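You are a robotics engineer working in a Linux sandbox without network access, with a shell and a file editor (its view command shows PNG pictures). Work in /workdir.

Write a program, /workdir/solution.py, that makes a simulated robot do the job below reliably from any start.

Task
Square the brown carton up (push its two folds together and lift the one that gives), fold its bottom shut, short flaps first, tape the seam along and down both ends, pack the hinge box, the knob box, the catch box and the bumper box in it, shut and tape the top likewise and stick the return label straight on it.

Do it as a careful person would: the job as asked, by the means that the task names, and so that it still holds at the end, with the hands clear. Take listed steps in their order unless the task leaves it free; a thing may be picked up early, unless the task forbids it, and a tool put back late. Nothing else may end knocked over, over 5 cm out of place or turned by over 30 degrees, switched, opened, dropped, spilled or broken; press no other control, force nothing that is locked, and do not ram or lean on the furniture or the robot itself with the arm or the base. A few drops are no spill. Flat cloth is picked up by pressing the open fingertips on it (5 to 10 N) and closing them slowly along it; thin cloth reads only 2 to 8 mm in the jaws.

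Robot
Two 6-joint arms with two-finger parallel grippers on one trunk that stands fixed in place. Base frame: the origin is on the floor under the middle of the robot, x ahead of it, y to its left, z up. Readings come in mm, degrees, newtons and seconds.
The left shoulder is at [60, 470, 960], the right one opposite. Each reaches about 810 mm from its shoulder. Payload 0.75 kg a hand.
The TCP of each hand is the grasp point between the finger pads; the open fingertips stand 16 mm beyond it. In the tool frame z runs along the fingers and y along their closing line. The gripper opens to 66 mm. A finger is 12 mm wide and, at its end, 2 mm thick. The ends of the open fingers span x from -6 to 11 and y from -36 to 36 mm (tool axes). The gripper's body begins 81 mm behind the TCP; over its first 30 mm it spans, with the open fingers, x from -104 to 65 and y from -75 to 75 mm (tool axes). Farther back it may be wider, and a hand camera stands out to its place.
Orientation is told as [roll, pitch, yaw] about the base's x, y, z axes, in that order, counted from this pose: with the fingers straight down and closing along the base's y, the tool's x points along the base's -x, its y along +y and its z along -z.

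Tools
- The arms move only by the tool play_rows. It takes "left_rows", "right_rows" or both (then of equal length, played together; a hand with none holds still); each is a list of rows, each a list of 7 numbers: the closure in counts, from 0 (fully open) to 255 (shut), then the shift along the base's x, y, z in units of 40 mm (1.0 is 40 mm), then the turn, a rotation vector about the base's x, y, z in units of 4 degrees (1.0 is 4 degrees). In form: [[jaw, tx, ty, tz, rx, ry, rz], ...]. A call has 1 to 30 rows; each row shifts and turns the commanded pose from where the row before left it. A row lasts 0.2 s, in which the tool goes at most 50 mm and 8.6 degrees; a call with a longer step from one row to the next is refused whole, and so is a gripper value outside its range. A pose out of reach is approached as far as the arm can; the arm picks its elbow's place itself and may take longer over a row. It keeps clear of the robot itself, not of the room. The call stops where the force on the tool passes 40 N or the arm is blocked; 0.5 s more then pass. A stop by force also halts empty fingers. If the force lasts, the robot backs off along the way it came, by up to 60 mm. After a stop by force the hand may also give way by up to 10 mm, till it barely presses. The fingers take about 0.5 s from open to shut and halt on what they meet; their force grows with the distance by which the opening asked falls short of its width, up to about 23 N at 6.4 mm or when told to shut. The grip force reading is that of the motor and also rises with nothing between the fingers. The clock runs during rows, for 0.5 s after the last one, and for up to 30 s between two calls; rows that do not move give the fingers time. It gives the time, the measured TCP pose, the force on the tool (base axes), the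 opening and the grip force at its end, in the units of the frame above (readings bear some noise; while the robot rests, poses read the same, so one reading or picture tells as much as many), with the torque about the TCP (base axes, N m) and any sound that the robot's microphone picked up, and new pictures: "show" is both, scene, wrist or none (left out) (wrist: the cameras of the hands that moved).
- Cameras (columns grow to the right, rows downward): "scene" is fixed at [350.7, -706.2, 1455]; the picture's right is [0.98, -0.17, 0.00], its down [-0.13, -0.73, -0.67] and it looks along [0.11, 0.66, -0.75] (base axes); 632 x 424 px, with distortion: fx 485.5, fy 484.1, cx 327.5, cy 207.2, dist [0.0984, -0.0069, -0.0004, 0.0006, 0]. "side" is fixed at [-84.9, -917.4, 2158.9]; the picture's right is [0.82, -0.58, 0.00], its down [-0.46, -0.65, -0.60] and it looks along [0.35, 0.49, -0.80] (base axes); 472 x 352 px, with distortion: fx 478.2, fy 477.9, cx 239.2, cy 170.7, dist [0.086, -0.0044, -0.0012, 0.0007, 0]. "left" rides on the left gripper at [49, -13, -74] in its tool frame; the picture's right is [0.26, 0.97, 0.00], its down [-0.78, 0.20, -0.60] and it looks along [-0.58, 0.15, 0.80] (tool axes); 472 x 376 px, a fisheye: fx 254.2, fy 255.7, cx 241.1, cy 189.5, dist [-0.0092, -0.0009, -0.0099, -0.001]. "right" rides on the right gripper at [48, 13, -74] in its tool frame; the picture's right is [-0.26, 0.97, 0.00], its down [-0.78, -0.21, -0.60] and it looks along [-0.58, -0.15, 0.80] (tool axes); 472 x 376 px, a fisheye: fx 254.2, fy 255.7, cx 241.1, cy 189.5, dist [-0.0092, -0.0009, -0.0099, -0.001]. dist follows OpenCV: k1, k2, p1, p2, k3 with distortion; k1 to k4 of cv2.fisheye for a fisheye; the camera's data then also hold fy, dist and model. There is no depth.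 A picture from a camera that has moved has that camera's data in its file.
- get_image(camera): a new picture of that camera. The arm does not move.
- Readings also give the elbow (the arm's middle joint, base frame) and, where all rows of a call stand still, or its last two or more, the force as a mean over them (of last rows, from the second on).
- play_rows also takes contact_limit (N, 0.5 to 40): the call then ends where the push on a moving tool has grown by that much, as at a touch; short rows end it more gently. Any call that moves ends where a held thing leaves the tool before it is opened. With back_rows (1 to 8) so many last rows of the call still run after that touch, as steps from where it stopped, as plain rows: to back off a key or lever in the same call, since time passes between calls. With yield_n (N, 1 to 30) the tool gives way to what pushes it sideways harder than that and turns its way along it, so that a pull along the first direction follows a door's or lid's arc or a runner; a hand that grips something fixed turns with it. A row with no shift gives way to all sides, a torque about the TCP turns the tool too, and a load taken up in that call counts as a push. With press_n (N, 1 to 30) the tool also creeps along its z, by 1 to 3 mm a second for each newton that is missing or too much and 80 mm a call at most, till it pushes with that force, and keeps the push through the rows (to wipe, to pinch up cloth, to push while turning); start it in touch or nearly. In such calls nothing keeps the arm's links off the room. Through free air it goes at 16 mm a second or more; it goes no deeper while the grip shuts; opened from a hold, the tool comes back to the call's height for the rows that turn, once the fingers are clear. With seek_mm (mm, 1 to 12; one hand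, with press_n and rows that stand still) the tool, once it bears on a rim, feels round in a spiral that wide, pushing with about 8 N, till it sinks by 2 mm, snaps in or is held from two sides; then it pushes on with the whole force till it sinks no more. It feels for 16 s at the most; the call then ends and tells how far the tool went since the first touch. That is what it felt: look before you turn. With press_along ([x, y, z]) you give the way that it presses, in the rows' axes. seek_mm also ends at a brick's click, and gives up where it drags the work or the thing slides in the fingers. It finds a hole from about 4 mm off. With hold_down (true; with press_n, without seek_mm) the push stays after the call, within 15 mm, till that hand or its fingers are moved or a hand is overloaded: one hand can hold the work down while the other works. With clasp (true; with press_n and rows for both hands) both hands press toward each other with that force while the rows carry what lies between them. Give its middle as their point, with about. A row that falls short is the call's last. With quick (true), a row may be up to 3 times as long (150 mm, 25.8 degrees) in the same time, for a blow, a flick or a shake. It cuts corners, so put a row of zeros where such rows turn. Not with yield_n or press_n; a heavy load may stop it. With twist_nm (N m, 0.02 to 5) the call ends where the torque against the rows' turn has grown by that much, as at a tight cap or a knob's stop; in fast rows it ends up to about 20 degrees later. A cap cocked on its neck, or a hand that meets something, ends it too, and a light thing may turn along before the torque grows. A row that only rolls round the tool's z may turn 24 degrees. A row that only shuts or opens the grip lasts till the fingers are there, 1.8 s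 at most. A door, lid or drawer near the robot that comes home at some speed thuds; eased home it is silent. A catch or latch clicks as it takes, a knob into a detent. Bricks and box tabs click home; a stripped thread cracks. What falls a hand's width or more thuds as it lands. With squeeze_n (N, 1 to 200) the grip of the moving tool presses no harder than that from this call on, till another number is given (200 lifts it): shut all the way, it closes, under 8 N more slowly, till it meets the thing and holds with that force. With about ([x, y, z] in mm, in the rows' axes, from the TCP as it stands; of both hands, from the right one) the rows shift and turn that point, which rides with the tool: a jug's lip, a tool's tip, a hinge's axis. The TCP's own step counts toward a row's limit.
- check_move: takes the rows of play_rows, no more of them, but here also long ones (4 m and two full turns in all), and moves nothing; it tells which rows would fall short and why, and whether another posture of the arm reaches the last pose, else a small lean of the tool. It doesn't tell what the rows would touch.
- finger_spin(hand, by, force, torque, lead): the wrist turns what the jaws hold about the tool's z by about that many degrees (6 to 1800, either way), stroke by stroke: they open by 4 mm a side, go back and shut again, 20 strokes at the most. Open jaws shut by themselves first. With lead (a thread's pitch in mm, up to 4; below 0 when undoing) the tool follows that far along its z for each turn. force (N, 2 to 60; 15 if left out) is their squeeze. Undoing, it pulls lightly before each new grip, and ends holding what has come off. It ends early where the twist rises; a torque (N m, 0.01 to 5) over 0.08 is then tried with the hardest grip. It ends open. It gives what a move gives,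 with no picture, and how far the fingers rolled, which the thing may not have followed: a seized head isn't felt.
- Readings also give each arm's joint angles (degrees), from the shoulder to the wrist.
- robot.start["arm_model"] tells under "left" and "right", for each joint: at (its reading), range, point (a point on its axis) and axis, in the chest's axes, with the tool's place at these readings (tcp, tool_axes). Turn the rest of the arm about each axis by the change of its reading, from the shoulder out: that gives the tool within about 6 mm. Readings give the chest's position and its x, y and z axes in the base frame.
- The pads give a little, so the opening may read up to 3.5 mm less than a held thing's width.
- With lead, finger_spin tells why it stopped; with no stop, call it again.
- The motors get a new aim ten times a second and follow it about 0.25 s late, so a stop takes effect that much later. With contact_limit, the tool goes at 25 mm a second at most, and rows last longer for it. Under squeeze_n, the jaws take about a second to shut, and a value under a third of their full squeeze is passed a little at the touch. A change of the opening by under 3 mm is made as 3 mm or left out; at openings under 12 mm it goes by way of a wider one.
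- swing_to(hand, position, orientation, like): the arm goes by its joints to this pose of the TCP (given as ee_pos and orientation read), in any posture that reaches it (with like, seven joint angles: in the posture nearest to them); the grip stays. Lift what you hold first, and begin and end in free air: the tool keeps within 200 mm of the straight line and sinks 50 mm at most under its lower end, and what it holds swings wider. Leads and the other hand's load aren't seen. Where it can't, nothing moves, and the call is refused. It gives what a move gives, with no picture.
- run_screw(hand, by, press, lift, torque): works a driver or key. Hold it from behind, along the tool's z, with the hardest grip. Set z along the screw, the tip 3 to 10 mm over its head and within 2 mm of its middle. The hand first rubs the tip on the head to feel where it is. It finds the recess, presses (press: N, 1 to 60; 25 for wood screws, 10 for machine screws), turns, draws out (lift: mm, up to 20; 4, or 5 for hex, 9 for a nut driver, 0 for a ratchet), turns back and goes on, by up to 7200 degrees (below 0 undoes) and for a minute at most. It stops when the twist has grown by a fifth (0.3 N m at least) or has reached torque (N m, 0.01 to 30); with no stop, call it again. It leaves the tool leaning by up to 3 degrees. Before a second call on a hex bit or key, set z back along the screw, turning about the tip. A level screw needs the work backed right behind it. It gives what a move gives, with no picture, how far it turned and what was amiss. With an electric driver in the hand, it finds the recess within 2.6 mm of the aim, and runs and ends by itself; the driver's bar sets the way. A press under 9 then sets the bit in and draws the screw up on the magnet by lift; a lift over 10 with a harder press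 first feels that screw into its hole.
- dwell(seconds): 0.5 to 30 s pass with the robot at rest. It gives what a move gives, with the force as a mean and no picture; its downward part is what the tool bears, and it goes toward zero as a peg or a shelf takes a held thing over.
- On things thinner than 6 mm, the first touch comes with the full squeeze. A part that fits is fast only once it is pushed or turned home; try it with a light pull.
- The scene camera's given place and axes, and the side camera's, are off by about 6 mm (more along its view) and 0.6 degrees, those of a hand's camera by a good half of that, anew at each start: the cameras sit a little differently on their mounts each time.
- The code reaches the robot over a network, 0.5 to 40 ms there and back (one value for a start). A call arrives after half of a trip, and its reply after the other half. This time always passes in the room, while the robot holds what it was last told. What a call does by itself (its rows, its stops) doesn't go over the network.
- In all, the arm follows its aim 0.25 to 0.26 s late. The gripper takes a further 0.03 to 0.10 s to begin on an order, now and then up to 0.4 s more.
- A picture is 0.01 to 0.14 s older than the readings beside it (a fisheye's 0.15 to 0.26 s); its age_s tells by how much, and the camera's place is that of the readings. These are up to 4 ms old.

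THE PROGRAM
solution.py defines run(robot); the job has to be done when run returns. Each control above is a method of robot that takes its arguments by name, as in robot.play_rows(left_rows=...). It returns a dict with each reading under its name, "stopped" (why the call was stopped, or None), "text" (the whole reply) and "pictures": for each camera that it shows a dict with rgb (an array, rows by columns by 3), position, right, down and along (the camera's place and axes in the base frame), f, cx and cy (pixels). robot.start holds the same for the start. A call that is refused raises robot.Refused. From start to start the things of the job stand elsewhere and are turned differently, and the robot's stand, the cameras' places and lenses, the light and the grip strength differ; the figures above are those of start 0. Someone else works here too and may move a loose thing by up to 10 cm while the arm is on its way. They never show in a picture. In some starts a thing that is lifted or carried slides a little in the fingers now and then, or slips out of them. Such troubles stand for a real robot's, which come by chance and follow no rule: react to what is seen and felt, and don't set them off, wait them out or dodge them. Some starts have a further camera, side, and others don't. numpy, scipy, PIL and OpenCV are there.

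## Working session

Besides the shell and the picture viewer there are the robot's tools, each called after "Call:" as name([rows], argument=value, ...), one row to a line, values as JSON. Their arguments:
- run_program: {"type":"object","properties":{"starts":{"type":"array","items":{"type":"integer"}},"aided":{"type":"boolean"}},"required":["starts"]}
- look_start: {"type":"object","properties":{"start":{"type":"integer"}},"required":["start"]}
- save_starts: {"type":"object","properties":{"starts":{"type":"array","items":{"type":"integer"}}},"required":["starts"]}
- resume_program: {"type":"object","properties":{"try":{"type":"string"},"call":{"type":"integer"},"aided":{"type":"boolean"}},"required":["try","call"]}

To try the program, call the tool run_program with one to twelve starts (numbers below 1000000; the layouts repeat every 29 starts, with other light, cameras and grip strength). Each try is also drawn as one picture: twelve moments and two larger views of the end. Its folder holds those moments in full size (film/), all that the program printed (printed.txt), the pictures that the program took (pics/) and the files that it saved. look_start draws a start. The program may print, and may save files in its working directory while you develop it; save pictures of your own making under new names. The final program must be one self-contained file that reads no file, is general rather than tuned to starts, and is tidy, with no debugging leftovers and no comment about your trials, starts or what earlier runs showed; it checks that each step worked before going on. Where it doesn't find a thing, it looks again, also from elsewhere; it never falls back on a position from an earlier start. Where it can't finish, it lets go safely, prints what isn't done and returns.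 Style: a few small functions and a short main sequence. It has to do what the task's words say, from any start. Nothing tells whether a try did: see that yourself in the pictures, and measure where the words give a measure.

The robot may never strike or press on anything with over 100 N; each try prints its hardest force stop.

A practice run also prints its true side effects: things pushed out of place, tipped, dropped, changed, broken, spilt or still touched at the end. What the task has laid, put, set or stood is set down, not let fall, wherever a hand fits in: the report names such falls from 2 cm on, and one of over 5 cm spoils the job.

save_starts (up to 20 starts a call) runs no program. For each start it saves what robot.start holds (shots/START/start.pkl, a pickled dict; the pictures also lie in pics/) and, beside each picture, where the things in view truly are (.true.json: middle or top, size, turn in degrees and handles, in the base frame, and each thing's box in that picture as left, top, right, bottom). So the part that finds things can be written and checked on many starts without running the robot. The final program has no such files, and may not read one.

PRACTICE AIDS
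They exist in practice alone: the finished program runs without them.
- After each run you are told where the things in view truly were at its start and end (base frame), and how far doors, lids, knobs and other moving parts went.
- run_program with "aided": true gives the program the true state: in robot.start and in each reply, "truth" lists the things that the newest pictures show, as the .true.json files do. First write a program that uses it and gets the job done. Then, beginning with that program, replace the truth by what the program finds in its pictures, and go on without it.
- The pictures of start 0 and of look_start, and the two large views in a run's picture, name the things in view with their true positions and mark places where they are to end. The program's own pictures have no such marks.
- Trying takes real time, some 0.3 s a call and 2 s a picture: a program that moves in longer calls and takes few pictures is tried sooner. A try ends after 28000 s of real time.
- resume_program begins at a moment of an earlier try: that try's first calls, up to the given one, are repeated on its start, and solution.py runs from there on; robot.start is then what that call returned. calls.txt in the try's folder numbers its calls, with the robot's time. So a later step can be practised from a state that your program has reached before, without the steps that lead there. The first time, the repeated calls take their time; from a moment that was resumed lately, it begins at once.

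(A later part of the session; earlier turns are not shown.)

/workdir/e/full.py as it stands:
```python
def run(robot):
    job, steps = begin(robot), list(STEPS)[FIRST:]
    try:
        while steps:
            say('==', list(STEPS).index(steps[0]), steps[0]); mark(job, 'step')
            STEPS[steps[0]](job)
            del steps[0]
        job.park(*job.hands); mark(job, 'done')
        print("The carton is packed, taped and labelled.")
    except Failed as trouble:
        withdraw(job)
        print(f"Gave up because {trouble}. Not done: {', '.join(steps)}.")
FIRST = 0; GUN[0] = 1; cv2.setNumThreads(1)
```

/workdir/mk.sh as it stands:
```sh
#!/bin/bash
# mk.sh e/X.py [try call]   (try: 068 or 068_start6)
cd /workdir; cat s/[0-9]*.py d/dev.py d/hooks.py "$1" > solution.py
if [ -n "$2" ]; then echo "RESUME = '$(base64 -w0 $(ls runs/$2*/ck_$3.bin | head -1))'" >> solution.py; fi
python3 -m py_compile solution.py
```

```bash
cd /workdir; cat s/8pack.py s/9run.py; cat d/hooks.py; cat lg.sh
```

```text
# ---------------------------------------------------------------- packing

FLOOR, TILT = 7.5, 20
# For each box: how far ahead of its middle it is taken, where along the carton it is set down, and where to its near side is pushed.
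STOWING = {"catch": (9, -26, -72), "bumper": (6, 27, 71), "hinge": (18, -25, -22), "knob": (16, 25, None)}


def open_wide(job):
    """The right hand holds the near wall while the left bends the far flap outwards, so that a hand fits in, and then draws the carton aside."""
    F, (left, right), aside = job.carton, job.hands, Frame(395, -145, -50, job.carton.size)
    bending = lambda *points: [at_tip(F.at(0, w, RIM + up), turn(F.u, -lean) @ tool(F.yaw, 38), SHUT) for w, up, lean in points]
    R = max((tool(F.yaw + 90, 4, roll) for roll in (90, -90)), key=lambda R: slack("right", F.at(0, -74, RIM), R))
    job.park(left)
    job.fly({right: (F.at(0, -79, RIM + 110), R, OPEN)}, RIM + 100)
    job.move({right: (F.at(0, -74, RIM + 9), R)}, speed=100)
    job.grip(right, SHUT)
    job.fly({left: bending((55, 100, 10))[0]}, RIM + 100)
    tell(job, 'pinched', F)
    job.move({left: bending((55, 62, 10), (80, 58, 10), (112, 44, 18), (132, 18, 25), (135, 0, 25))}, speed=55)
    job.wait(6)
    tell(job, 'out', F)
    job.settle({left: bending((120, 40, 25), (95, 110, 20))}, 100)
    job.move({right: (aside.at(0, -74, RIM + 9), turn(UP, aside.yaw - F.yaw) @ R)}, speed=70)
    job.grip(right, jaw_for(33))
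    job.settle({right: drawn_back(right.aim, 105)})
    job.carton = aside
    if see_upright(job, RIM, UNFOLDED, WIDE_OPEN).flaps[1] > -30:
        raise Failed("the far flap is not bent outwards")


def taking(name, box, floor=0.0, lean=0.0):
    """The right hand's grasp of a box for packing."""
    return grasp(box, 180 * (abs(wrap(box.yaw - 55)) > 90), TILT, lean, STOWING[name][0], floor)


def handy(job, name, F):
    """How well the right hand can take a box from this place."""
    carton = job.carton.moved(0, 25, (227, 207, RIM + 76))
    things = [carton, *job.things(job.boxes[name], job.carton)]
    return merit(job.right, taking(name, F), things) + 2 * min(gap(F, things) - 10, 0) + 2 * min(job.inside(F.footprint()[[0, 4, -5, -1]]) - 8, 0)


def handing_places(job, name):
    places = [Frame(x, y, yaw, job.boxes[name].size) for x in range(290, 480, 15) for y in range(40, 150, 10) for yaw in (40, 55, 70)]
    return sorted(((handy(job, name, F) - 0.01 * np.linalg.norm(F.pose - (350, 90, 60)), F) for F in places), key=lambda place: -place[0])[:20]


def over_floor(job, name, s, up):
    """The right hand's pose that holds a box this far along the carton, and this high above its floor. It leans away from an end wall."""
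    F, lean = job.carton, 0.6 * (np.clip(s, -28, 28) - s)
    return taking(name, Frame(*F.at(s, 31 - STOWING[name][0], 0)[:2], F.yaw + 90, job.boxes[name].size), FLOOR + up, lean)


def push_aside(job, name, s):
    """The shut fingers push a box from s towards its end wall. The left hand backs that wall up if it can, or else the carton may slide along."""
    F, (left, right), push = job.carton, job.hands, STOWING[name][2]
    way, backing = np.sign(push), [at_tip(F.at(s, 0, z), tool(F.yaw - 35, 58), SHUT) for s, z in ((-160, 140), (-140, 80), (-115, 80))]
    behind = s - way * (job.boxes[name].size[1] / 2 + 13)
    track = [(behind, 52, 0), (behind, 17, 5), ((behind + push) / 2, 17, 20), (push, 17, 25), (push - 12 * way, 25, 20), (0, 60, 0)]
    job.grip(right, SHUT)
    if way < 0:
        job.fly({left: backing[0]}, 140)
        job.move({left: backing[1:]}, speed=90)
    job.move({right: [at_tip(F.at(s, 30, z), turn(F.v, -way * lean) @ tool(F.yaw + 90, TILT)) for s, z, lean in track]}, speed=70)
    inbox(job, name, 'pushed')
    if way < 0:
        job.move({left: backing[1::-1]})


def lower_box(job, name, s):
    """Lowers the held box to the floor at s or, if it meets another box there, a little beside that. Gives the place."""
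    hand = job.right
    for place in s - np.sign(s) * vec(0, 8, -6, 0):
        job.settle({hand: over_floor(job, name, place, 48)}, 90)
        job.move({hand: over_floor(job, name, place, -2)}, speed=50, rest=1)
        say('   lowered', name, place, '%.0f' % (hand.pose[0][2] - hand.aim[0][2]))
        if hand.pose[0][2] < hand.aim[0][2] + 16:
            break
    return place


def packed(job, name):
    """Whether the box's paint shows inside the carton."""
    F = job.carton
    job.settle({job.right: (*gaze(F.at(0, 25, 20), 300, F.yaw + 90, 0), OPEN)})
    views = job.look("right", *job.fixed)
    job.carton = F = find_upright(views, F, RIM, WIDE_OPEN) or F
    pixels = views[0].pixels(np.array([[F.at(s, w, 35) for s in range(-108, 109, 2)] for w in range(-72, 73, 2)]))
    say('   packed', name, *[f"{n[0]}:{4 * (sample(views[0].shows(BOX_PAINTS[n][:1]), pixels) > 0).sum()}" for n in BOXES])
    return (sample(views[0].shows(BOX_PAINTS[name][:1]), pixels) > 0).sum() > 60


def stow(job, name):
    """Lowers the held box into the carton, lets it go on the floor and pushes it aside. Tells whether it is then seen there."""
    hand, size, (_, s, push) = job.right, job.boxes[name].size, STOWING[name]
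    at = lambda s, up: over_floor(job, name, s, up)
    if push and size[1] < BOXES[name][1]:  # a box on its side would catch on the edge of the short flap below
        s = 45 * np.sign(s)
    job.fly({hand: at(0, 205)}, 215)
    F = find_upright(job.look("right", *job.fixed), job.carton, RIM, WIDE_OPEN)
    if not F:
        raise Failed("the carton is not seen below the box")
    job.carton = F
    job.settle({hand: at(0, 190)})
    inbox(job, name, 'over')
    if not holding(hand, size[1]):
        return packed(job, name)
    job.move({hand: [at(0, 110), at(0.3 * s, 62)]}, speed=90)
    s = lower_box(job, name, s)
    inbox(job, name, 'down')
    job.grip(hand, jaw_for(min(size[1] + 10, 66)))
    job.move({hand: at(s, 32)}, speed=80)
    inbox(job, name, 'free')
    if push:
        push_aside(job, name, s)
    job.move({hand: [at(0, 70), (*at(0, 190), OPEN)]})
    return packed(job, name)


def pack_box(job, name):
    """The left hand brings a box to where the right hand takes it."""
    for _ in range(6):
        if clearance(job.boxes[name].c[None], [job.carton]) < 0:
            break
        if handy(job, name, job.boxes[name]) < handing_places(job, name)[0][0] - 12:
            carry(job, name, lambda: handing_places(job, name))
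        job.park(job.left)
        if pick_box(job, job.right, name, lambda box: taking(name, box), 195) and stow(job, name):
            break
    else:
        raise Failed(f"the {name} box could not be packed")
    del job.boxes[name]


# ---------------------------------------------------------------- the job

def withdraw(job):
    """Sets down what a hand still holds, and takes both hands away."""
    for hand in job.hands:
        with suppress(Failed):
            if hand.width > 8 and hand.jaw == SHUT:
                for _ in range(4):
                    job.move({hand: hand.pose}, rest=28, press_n=3, press_along=[0, 0, -1])
                    job.note(job.reply, True)
                job.grip(hand, OPEN)
            elif hand.width > 0.8:
                job.grip(hand, min(hand.jaw, jaw_for(25)))
            job.settle({hand: [drawn_back(hand.aim, 25), within_reach(hand.name, *above(*drawn_back(hand.aim, 25), 190))]}, 100)
    with suppress(Failed):
        job.park(*job.hands)


def persist(job, step, *args):
    """Does a step; where it goes wrong, the hands draw back and it is begun anew."""
    outer = job.attempt
    try:
        for attempt in range(4):
            job.attempt = attempt
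            try:
                return step(job, *args)
            except Failed as trouble:
                if attempt == 3:
                    raise
                print(f"Trying again: {trouble}.")
                withdraw(job)
    finally:
        job.attempt = outer


def square_up(job):
    if job.attempt and see_lying(job, 127):
        return
    see_flat(job, job.carton)
    bring_round(job)
    flat = job.carton
    square(job)
    if not see_lying(job, 127):
        job.carton = flat
        raise Failed("the carton is not square")


def set_upright(job, end, top):
    job.spot = work_spot(job)
    if see_lying(job, end):
        stand_up(job, end)
    line_up(job, top, UNFOLDED)


def turn_over(job):
    persist(job, lay_down)
    persist(job, set_upright, 54, RIM)


def pack(job):
    persist(job, open_wide)
    for name in BOXES:
        persist(job, pack_box, name)


STEPS = {"find the things": lambda job: persist(job, survey),
         "clear the work place": lambda job: persist(job, make_room),
         "square the carton": lambda job: persist(job, square_up),
         "stand it bottom up": lambda job: persist(job, set_upright, 127, RIM + FLAP),
         "shut and tape the bottom": lambda job: persist(job, tape, RIM + FLAP),
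         "turn it over": turn_over,
         "pack the boxes": pack,
         "shut and tape the top": lambda job: persist(job, tape, RIM),
         "stick the label on": label_top}


def run(robot):
    job, steps = Job(robot), list(STEPS)
    try:
        while steps:
            STEPS[steps[0]](job)
            del steps[0]
        job.park(*job.hands)
        print("The carton is packed, taped and labelled.")
    except Failed as trouble:
        withdraw(job)
        print(f"Gave up because {trouble}. Not done: {', '.join(steps)}.")
def _flat():
    t = KNOWN['back wall']; u = unit(np.cross(UP, t['axis'])); u *= -np.sign(u[1]); c = vec(*t['centre']) - 75 * u
    return vec(*c[:2], bearing(u))
def _obj(n):
    t = KNOWN.get(n); return t and vec(*t.get('centre', t.get('top'))[:2], t['yaw'])
FINDS, FITS = [0], []
_find = find
def find(*a, **k):
    f = _find(*a, **k); LAST['fit'] = f; FITS.append(f)
    return f
def hook_find(name, truth):
    if name not in globals(): return
    f = globals()[name]
    def w(*a, **k):
        FITS.clear(); FINDS[0] += 1; blob = dumps((name, a, k, NOW)); r = f(*a, **k); fit = LAST['fit']
        open(f'find_{CALLS[0]}_{FINDS[0]}.bin', 'wb').write(blob)
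        try: t = truth(*a)
        except Exception: t = None
        F = r[0] if isinstance(r, tuple) else r
        fit = max(FITS, key=lambda f: f.score)
        d = None if t is None or F is None else F.pose - t
        if d is not None: d[2] = wrap(d[2], 0, 180)
        if F is None or d is None or name not in QUIET or abs(d).max() > 15 or fit.share < (0.5 if name == 'find_feeder' else 0.8):
            say(f'  #{CALLS[0]}_{FINDS[0]}', name[5:], a[0] if isinstance(a[0], str) else '', F and fm(F.pose), 'err', d is not None and fm(d), '%.2f/%d' % (fit.share, fit.agreed), fm(fit.values[3:]))
        return r
    globals()[name] = w
QUIET = {'find_box', 'find_gun', 'find_flat', 'find_feeder', 'find_lying', 'find_upright'}
hook_find('find_flat', lambda *a: _flat())
hook_find('find_box', lambda n, *a: _obj(n + ' box'))
hook_find('find_gun', lambda *a: _obj('blue tape gun'))
hook_find('find_feeder', lambda *a: Frame(*_obj('return label')).moved(0, 15).pose)
def tell(job, tag, F=None, hands='lr'):
    if not DETAIL[0]: return
    s = f'   {tag} #{CALLS[0]}'
    for h in job.hands:
        if h.name[0] in hands:
            o = (lambda p: F.of(p)) if F else (lambda p: p); z = o(np.zeros(3))
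            s += f' {h.name[0]}: tip {fm(o(h.tip()))} e {fm(o(h.pose[0] - h.aim[0]) - z)} F {fm(o(h.force) - z)} w{h.width:.0f} |'
    say(s, state())
def boxes(tag=''):
    say('   ', tag, *[f"{n[0]}:{fm(t['centre'])} y{t['yaw']:.0f}" + (f" t{t['tilt']}" if t['tilt'] else '') for n in BOXES for t in [NOW.get(n + ' box')] if t])
_pick = pick_box
def pick_box(job, hand, name, *a):
    r = _pick(job, hand, name, *a); t = NOW.get(name + ' box')
    say(f'  #{CALLS[0]} pick', hand.name[0], name, r, 'w%.1f' % hand.width, t and ('in tool', fm((vec(*t['centre']) - hand.pose[0]) @ hand.pose[1]), 't', t['tilt'])); return r
watch('survey', 'carry', 'draw_nearer', 'make_room')
def _lying(*a):
    t = KNOWN['brown carton']; return vec(*t['centre'][:2], t['yaw'])
hook_find('find_lying', _lying)
watch('bring_round', 'square', 'stand_up')
def _upright(*a):
    T = NOW
    for p, q in (('left wall', 'right wall'),):
        if p in T and q in T:
            p, q = vec(*T[p]['centre']), vec(*T[q]['centre']); return vec(*((p + q) / 2)[:2], bearing(q - p))
    t = KNOWN['inside']; return vec(*t['top'][:2], t['yaw'])
hook_find('find_upright', _upright)
watch('fold_short_flaps', 'fold_long_flaps')
from scipy.spatial import cKDTree
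def _arm(name, p, R, jaw=0):
    q = joints(name, p, R); e = SHOULDER[name] + 305.9 * (sin(q[1] + 11.3) * heading(q[0]) + cos(q[1] + 11.3) * UP); w = p - 200 * R[:, 2]
    fore = np.array([w + k * (e - w) + 28 * d for k in np.linspace(0, 1, 10) for d in np.r_[np.eye(3), -np.eye(3)]])
    return np.vstack([p + np.vstack([BODY, FINGERS - np.sign(FINGERS[:, 1:2]) * vec(0, 33 * jaw / 255, 0)]) @ R.T, fore])
_move = Rig.move
def _checked(job, paths, *a, **k):
    P = {h: paths.get(h, (*h.aim, h.jaw)) for h in job.hands}; P = {h: [w] if isinstance(w, tuple) else w for h, w in P.items()}; least = (99, 0); sl = (99, 0, 0)
    for i in range(max(map(len, P.values()))):
        W = {h: (*w[min(i, len(w) - 1)], h.jaw)[:3] for h, w in P.items()}
        A, B = (_arm(h.name, *W[h]) for h in job.hands); least = min(least, (int(cKDTree(A).query(B)[0].min()), i))
        sl = min(sl, *((int(slack(h.name, *W[h])), h.name[0], i) for h in paths))
    if least[0] < 18 or sl[0] < 1: say(f'  #{CALLS[0] + 1} !! hands', least, 'slack', sl)
    return _move(job, paths, *a, **k)
Rig.move = _checked
from scipy.optimize import least_squares
def gun_true(job):
    g = NOW.get('blue tape gun')
    if not g: return None
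    c, h = vec(*g['centre']), vec(*g['handles'][0]); y = job.right.pose[1][:, 1] * LAST.get('gy', -1)
    def res(r):
        G = Rotation.from_rotvec(r).as_matrix(); ext = np.abs(G[2]) @ vec(307, 125, 58)
        return np.r_[G @ vec(-93.5, -17.5, 0) - (h - c), 10 * (G[:, 1] - y), np.degrees(np.arccos(G[2, 2])) - g['tilt'], 0.5 * (ext - (g['foot_top_z'][1] - g['foot_top_z'][0]))]
    x = unit(c - h); y0 = unit(y - (y @ x) * x)
    G = Rotation.from_rotvec(least_squares(res, Rotation.from_matrix(np.column_stack([x, y0, np.cross(x, y0)]) @ turn(UP, -10.6)).as_rotvec()).x).as_matrix()
    return c + G @ vec(141.5, -51, 0), G
def gun_tell(job, tag=''):
    LAST['gy'] = np.sign(tool(0, 0)[:, 1] @ vec(0, 1, 0)); g = gun_true(job); F = job.carton
    if not g: return say('   ', tag, 'no gun')
    try: T = _upright(); T = Frame(*T[:2], wrap(T[2], -45, 180))
    except Exception: T = F
    B = np.array([T.u, T.v, UP]); x, z = B @ g[1][:, 0], B @ g[1][:, 2]; p, R = job.right.pose
    say(f'   {tag} #{CALLS[0]} tr', fm(T.of(g[0]) - F.size[2] * UP), 'p%.0f s%.0f y%.0f' % (np.degrees(np.arctan2(-x[0], -x[2])), np.degrees(np.arcsin(z[2])), np.degrees(np.arctan2(-z[0], z[1]))),
        'h', fm((g[0] - p) @ R), 'g', fm((g[0] - p) @ g[1]), 'a%.0f' % np.degrees(np.arctan2(*(g[1][:, 0] @ R)[::2])), 'F', fm(B @ job.right.force), 'w%.0f' % job.right.width)
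watch('take_gun', 'put_gun')
DETAIL, GUN = [0], [0]
def gun_look(job, tag):
    if DETAIL[0] or GUN[0]: job.look('right'); gun_tell(job, tag)
watch('lay_tape')
watch('lay_down')
watch('open_wide', 'pack_box')
def inbox(job, name, tag):
    if not DETAIL[0]: return
    job.look('right'); F = job.carton
    try: T = _upright(); T = Frame(*T[:2], wrap(T[2], -45, 180))
    except Exception: T = F
    h = job.right
    say(f'   {tag} #{CALLS[0]} tip', fm(F.of(h.tip())), 'e', fm(F.of(h.pose[0]) - F.of(h.aim[0])), 'w%.0f' % h.width, 'dF', fm(F.of(T.c)[:2]), '%.0f' % (T.yaw - F.yaw),
        *[f"{n[0]}:{fm(T.of(vec(*t['centre'])) - BOXES[n][2] / 2 * UP)} y{wrap(t['yaw'] - T.yaw - 90, 0, 180):.0f}" + (f" t{t['tilt']}" if t['tilt'] else '') for n in BOXES for t in [NOW.get(n + ' box')] if t and abs(T.of(vec(*t['centre']))[:2]).max() < 115],
        *[f"{n[0]}={t['now']:.0f}" for n, t in NOW.items() if 'top flap' in n and abs(t['now']) > 3])
watch('lay_label', 'take_label')
def label_tell(job, tag, F, cams=('left', 'right')):
    if not DETAIL[0] and not GUN[0]: return
    job.look(*cams[:1]); t = NOW.get('return label')
    if cams[1:]: job.look(*cams[1:]); t = NOW.get('return label') or t
    h = job.left
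    say(f'   {tag} #{CALLS[0]} tip', fm(F.of(h.tip())), 'e', fm(F.of(h.pose[0]) - F.of(h.aim[0])), 'w%.1f' % h.width, 'F', fm(F.of(h.force + F.c)),
        t and ('label', fm(F.of(vec(*t['centre']))), 'y%.0f t%s' % (t['yaw'] - F.yaw, t.get('tilt')), t.get('size'), t.get('foot_top_z')))
#!/bin/bash
# lg.sh RUNDIRGLOB : compact log
cd /workdir; for D in runs/$1*; do echo "== $D"; sed 's/ [Kflr][bt]f=9[0-9]//g; s/ (the readings are from after the stop)//; s/; the commanded pose is now.*//; s/ inside:.*//; s/the force on the tool passed its limit/force/; s/stopped in //' $D/log.txt | grep -v '^\[step\|^== ' | cut -c1-${W:-150}; grep -A30 Traceback $D/printed.txt | tail -5 | cut -c1-200; ln -sfn /workdir/$D/pics /workdir/P; done
```

```bash
cd /workdir; cat mont.py; for s in 125 136 138 140; do echo == $s; cat runs/119_start$s/printed.txt | cut -c1-200 | head -20; ls runs/119_start$s/pics/*.png | wc -l; done; ls runs/119_start140/pics/*.png | xargs -n1 basename | tr '\n' ' ' | cut -c1-1500
```

```text
import sys,cv2,numpy as np,glob
# mont.py out cols scale files...   (hand pictures are turned upright)
out,cols,sc=sys.argv[1],int(sys.argv[2]),float(sys.argv[3]); fs=sys.argv[4:]
ims=[]
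for f in fs:
    im=cv2.imread(f)
    if im is None: continue
    if 'left' in f.split('/')[-1] or 'right' in f.split('/')[-1]: im=cv2.rotate(im,cv2.ROTATE_180)
    im=cv2.resize(im,None,fx=sc,fy=sc,interpolation=cv2.INTER_CUBIC if sc>1 else cv2.INTER_AREA)
    cv2.putText(im,f.split('/')[-1][:-4],(3,14),0,0.5,(0,0,0),3);cv2.putText(im,f.split('/')[-1][:-4],(3,14),0,0.5,(0,255,255),1)
    ims.append(im)
H=max(i.shape[0] for i in ims);W=max(i.shape[1] for i in ims)
ims=[cv2.copyMakeBorder(i,0,H-i.shape[0],0,W-i.shape[1],0) for i in ims]
while len(ims)%cols: ims.append(ims[0]*0)
cv2.imwrite(out,np.vstack([np.hstack(ims[i:i+cols]) for i in range(0,len(ims),cols)]))
== 125
Trying again: the carton is not square.
Trying again: the catch box could not be moved.
Trying again: the catch box could not be moved.
Trying again: the catch box could not be moved.
Gave up because the catch box could not be moved. Not done: pack the boxes, shut and tape the top, stick the label on.
172
== 136
Trying again: the carton is not seen below the box.
Trying again: a thing is no longer to be found.
Trying again: a thing is no longer to be found.
Gave up because a thing is no longer to be found. Not done: pack the boxes, shut and tape the top, stick the label on.
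186
== 138
Trying again: the carton has slipped from between the hands.
Trying again: the carton has slipped from between the hands.
Trying again: the carton has slipped from between the hands.
Gave up because the carton has slipped from between the hands. Not done: stand it bottom up, shut and tape the bottom, turn it over, pack the boxes, shut and tape the top, stick the label on.
66
== 140
Trying again: a move was stopped: stopped in row 17 (left hand): the held thing left the tool; the commanded pose is now the measured one.
Trying again: a move was stopped: out of reach.
Trying again: a move was stopped: out of reach.
Trying again: a move was stopped: out of reach.
Trying again: a move was stopped: out of reach.
Gave up because a move was stopped: out of reach. Not done: pack the boxes, shut and tape the top, stick the label on.
103
000_left.png 000_right.png 000_scene.png 000_side.png 002_left.png 003_right.png 006_left.png 007_right.png 009_left.png 010_right.png 013_left.png 014_right.png 015_scene.png 016_side.png 020_left.png 023_left.png 034_left.png 036_left.png 058_left.png 061_left.png 062_right.png 064_left.png 065_right.png 068_left.png 069_right.png 071_left.png 072_right.png 073_scene.png 074_side.png 077_left.png 078_right.png 080_left.png 081_right.png 084_left.png 085_right.png 087_left.png 088_right.png 089_scene.png 090_side.png 108_right.png 109_scene.png 110_side.png 119_right.png 120_scene.png 121_side.png 123_left.png 124_right.png 141_left.png 142_right.png 143_scene.png 144_side.png 146_left.png 147_right.png 148_scene.png 149_side.png 160_left.png 161_right.png 162_scene.png 163_side.png 165_left.png 166_right.png 167_scene.png 168_side.png 179_left.png 180_right.png 181_scene.png 182_side.png 189_left.png 190_right.png 191_scene.png 192_side.png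 203_left.png 204_right.png 205_scene.png 206_side.png 209_right.png 218_right.png 220_left.png 221_scene.png 222_side.png 227_right.png 235_right.png 245_right.png 263_left.png 264_right.png 265_scene.png 266_side.png 274_left.png 275_right.png 276_scene.png 277_side.png 279_left.png 280_right.png 281_scene.png 282_side.png 292_left.png 293_right.png 294_scene.png 295_side.png 309_left.png 310_right.png 311_scene.png 312_side.png 
```

```bash
cd /workdir; sed -n 1,70p runs/119_start140/calls.txt | cut -c1-150
```

```text
1 4.0 s play_rows
2 4.0 s get_image
3 4.1 s get_image
4 7.9 s play_rows
5 7.9 s get_image
6 7.9 s get_image
7 11.7 s play_rows
8 11.7 s get_image
9 11.8 s get_image
10 14.8 s play_rows
11 14.8 s get_image
12 14.8 s get_image
13 14.9 s get_image
14 14.9 s get_image
15 27.9 s play_rows
16 32.0 s play_rows
17 32.0 s get_image
18 33.9 s play_rows
19 33.9 s get_image
20 35.2 s play_rows
21 36.5 s play_rows
22 37.9 s play_rows
23 42.8 s play_rows
24 44.1 s play_rows
25 46.1 s play_rows
26 47.0 s play_rows
27 51.6 s play_rows
28 51.6 s get_image
29 53.5 s play_rows
30 53.5 s get_image
31 54.8 s play_rows
32 56.1 s play_rows
33 57.5 s play_rows
34 61.2 s play_rows
35 67.5 s play_rows
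36 73.9 s play_rows
37 80.2 s play_rows
38 86.5 s play_rows
39 88.9 s play_rows
40 91.8 s play_rows
41 92.9 s play_rows
42 94.4 s play_rows
43 98.2 s play_rows
44 101.6 s play_rows
45 101.6 s get_image
46 106.0 s play_rows
47 106.0 s get_image
48 106.1 s get_image
49 109.9 s play_rows
50 109.9 s get_image
51 110.0 s get_image
52 113.7 s play_rows
53 113.8 s get_image
54 113.8 s get_image
55 116.8 s play_rows
56 116.8 s get_image
57 116.8 s get_image
58 116.9 s get_image
59 117.0 s get_image
60 128.4 s play_rows
61 128.4 s get_image
62 128.4 s get_image
63 132.2 s play_rows
64 132.2 s get_image
65 132.3 s get_image
66 136.1 s play_rows
67 136.1 s get_image
68 136.2 s get_image
69 139.2 s play_rows
70 139.2 s get_image
```

```bash
cd /workdir; python3 mont.py v/a.png 3 0.8 runs/119_start140/pics/{015_scene,034_left,036_left,058_left,073_scene,089_scene}.png; python3 mont.py v/b.png 4 0.7 $(ls runs/119_start125/pics/{356,358,360,363,365,370,372}_*.png) $(ls runs/119_start125/pics/*scene.png | tail -1); ls runs/119_start136/pics/*.png | xargs -n1 basename | tr '\n' ' ' | cut -c900-2000
```

```text
t.png 224_right.png 225_scene.png 226_side.png 234_left.png 235_right.png 236_scene.png 237_side.png 239_left.png 240_right.png 241_scene.png 242_side.png 253_left.png 254_right.png 255_scene.png 256_side.png 270_left.png 271_right.png 272_scene.png 273_side.png 276_left.png 278_left.png 289_right.png 291_right.png 296_right.png 297_scene.png 298_side.png 310_right.png 312_left.png 313_right.png 315_left.png 316_right.png 318_left.png 319_right.png 321_left.png 322_right.png 323_scene.png 324_side.png 326_left.png 327_right.png 329_left.png 330_right.png 332_left.png 333_right.png 335_left.png 336_right.png 337_scene.png 338_side.png 340_left.png 341_right.png 343_left.png 344_right.png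 346_left.png 347_right.png 349_left.png 350_right.png 351_scene.png 352_side.png 359_right.png 361_left.png 362_right.png 364_left.png 365_right.png 368_left.png 369_right.png 371_left.png 372_right.png 373_scene.png 374_side.png 376_left.png 377_right.png 379_left.png 380_right.png 382_left.png 383_right.png 385_left.png 386_right.png 387_scene.png 388_side.png 390_left.png 391_right.png 393_left.png 
```

View /workdir/v/a.png

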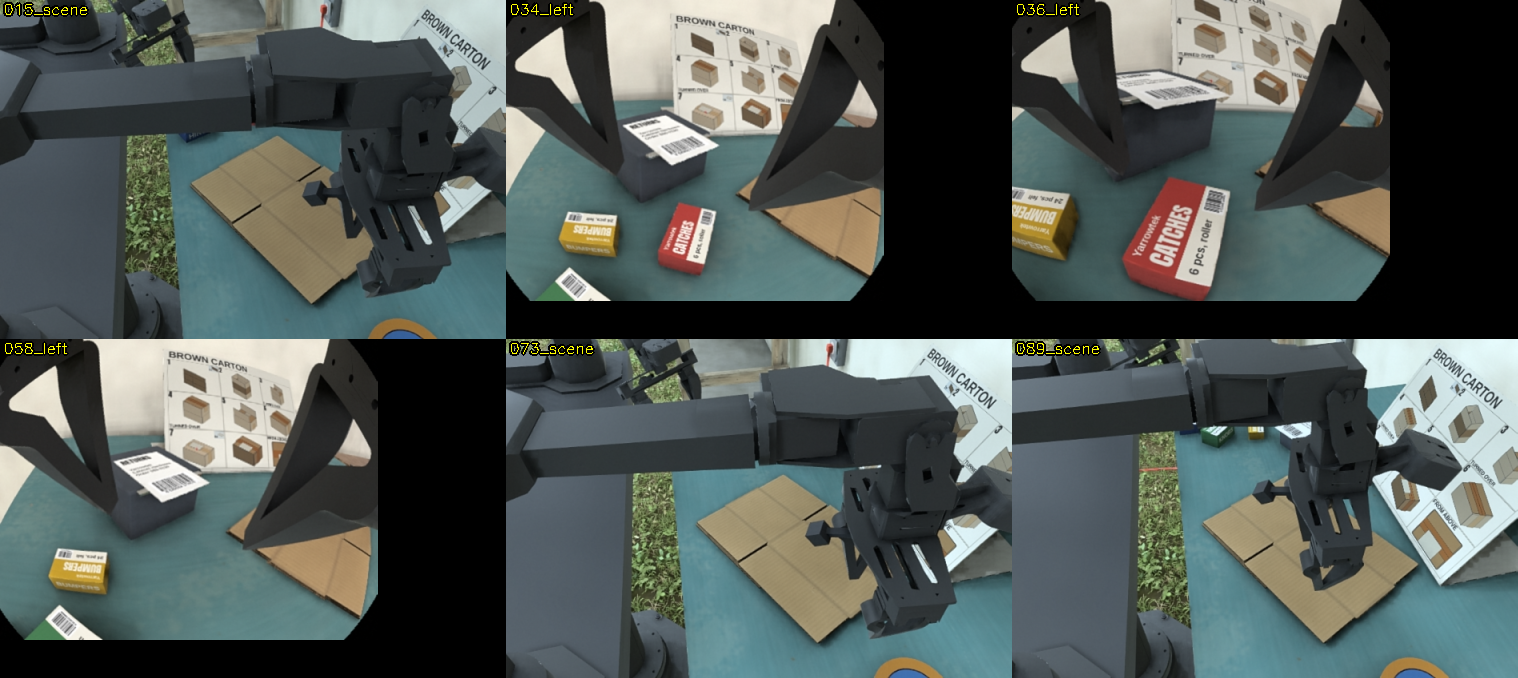

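View /workdir/v/b.png

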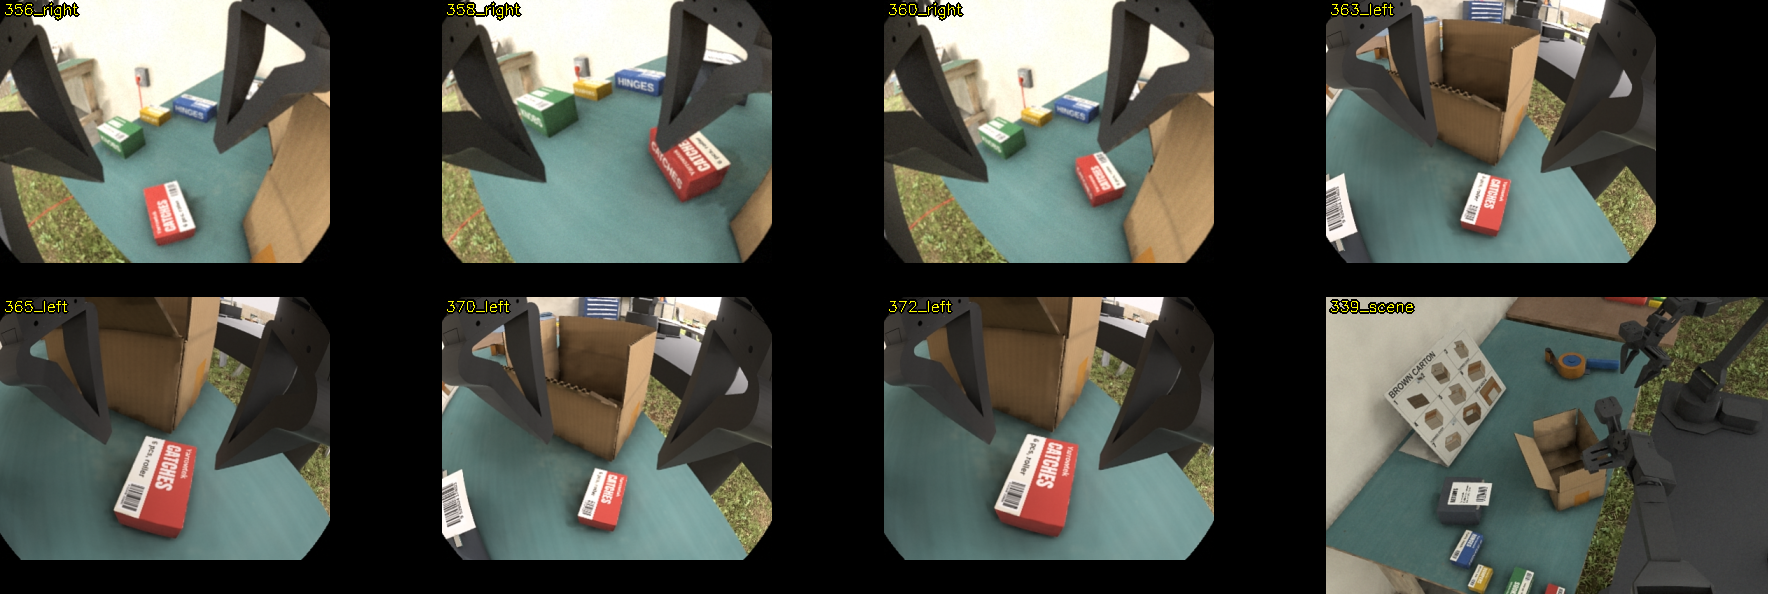

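```bash
cd /workdir; cp solution.py s_119/solution_tidy.txt; sed -i 's/GUN\[0\] = 1/GUN[0] = 0/' e/full.py; python3 mont.py v/a.png 3 0.9 runs/119_start136/pics/{289_right,291_right,296_right,297_scene,298_side,310_right}.png; python3 mont.py v/b.png 4 0.75 $(ls runs/119_start138/pics/*scene.png | tail -8); sed -n 1,400p runs/119_start138/calls.txt | awk '{print $1,$2,$4}' | sed -n 95,200p | tr '\n' ';' | sed 's/play_rows/P/g; s/get_image/I/g'; ls runs/119_start138/pics/*.png | xargs -n1 basename | tr '\n' ' '
```

```text
95 170.5 P;96 172.1 P;97 173.6 P;98 175.1 P;99 178.9 P;100 182.0 P;101 182.1 I;102 182.1 I;103 182.2 I;104 182.2 I;105 185.1 P;106 185.1 I;107 185.1 I;108 185.2 I;109 185.3 I;110 189.8 P;111 191.6 P;112 193.5 P;113 195.1 P;114 196.6 P;115 198.1 P;116 202.1 P;117 205.0 P;118 205.0 I;119 205.1 I;120 205.1 I;121 205.2 I;122 208.1 P;123 208.1 I;124 208.1 I;125 208.2 I;126 208.3 I;127 212.9 P;128 214.6 P;129 216.6 P;130 218.1 P;131 219.6 P;132 220.7 P;133 225.5 P;134 228.1 P;135 228.1 I;136 228.1 I;137 228.2 I;138 228.2 I;139 231.1 P;140 231.1 I;141 231.1 I;142 231.2 I;143 231.2 I;144 235.7 P;145 237.4 P;146 239.4 P;147 240.9 P;148 242.5 P;149 243.6 P;150 248.6 P;000_left.png 000_right.png 000_scene.png 000_side.png 002_left.png 003_right.png 006_left.png 007_right.png 009_left.png 010_right.png 013_left.png 014_right.png 015_scene.png 016_side.png 020_left.png 023_left.png 025_left.png 028_left.png 030_left.png 041_right.png 042_scene.png 043_side.png 052_right.png 053_scene.png 054_side.png 063_right.png 064_scene.png 065_side.png 067_left.png 068_right.png 087_left.png 088_right.png 089_scene.png 090_side.png 092_left.png 093_right.png 094_scene.png 095_side.png 107_left.png 108_right.png 109_scene.png 110_side.png 121_left.png 122_right.png 123_scene.png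 124_side.png 126_left.png 127_right.png 128_scene.png 129_side.png 139_left.png 140_right.png 141_scene.png 142_side.png 144_left.png 145_right.png 146_scene.png 147_side.png 157_left.png 158_right.png 159_scene.png 160_side.png 162_left.png 163_right.png 164_scene.png 165_side.png 
```

View /workdir/v/a.png

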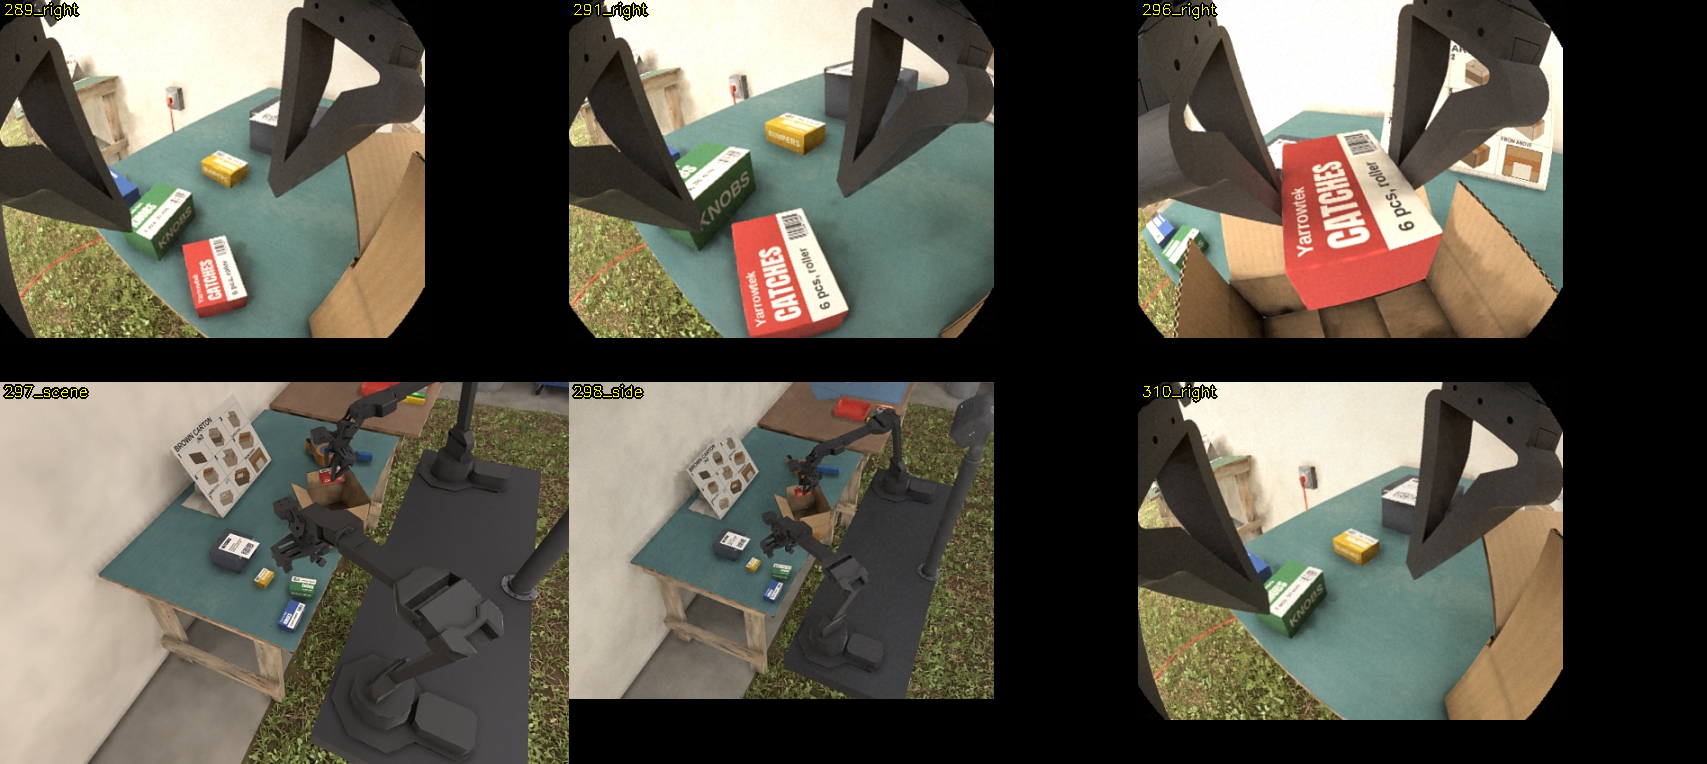

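View /workdir/v/b.png

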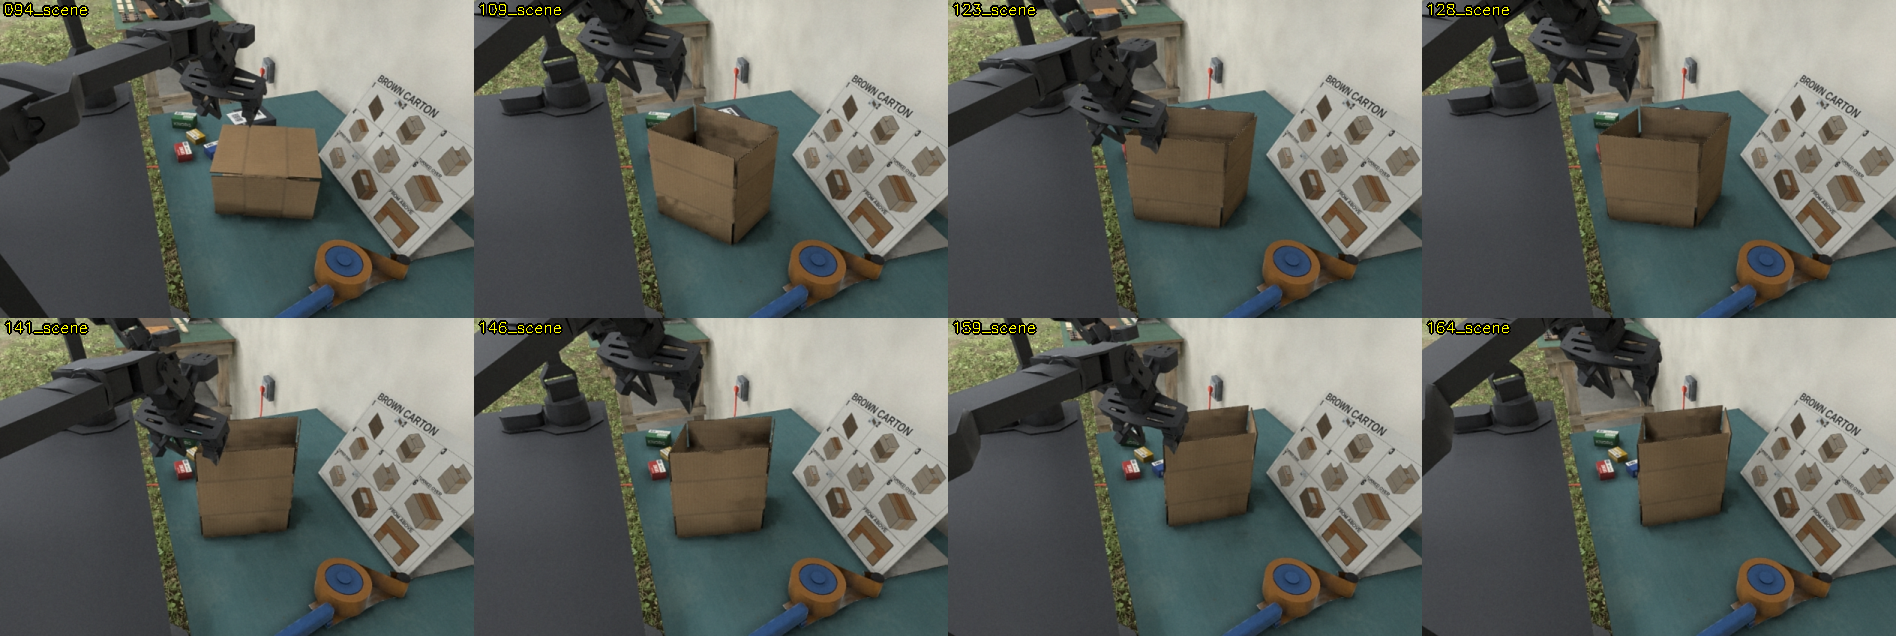

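```bash
cd /workdir; ./mk.sh e/full.py
```

```text
(no output)
```

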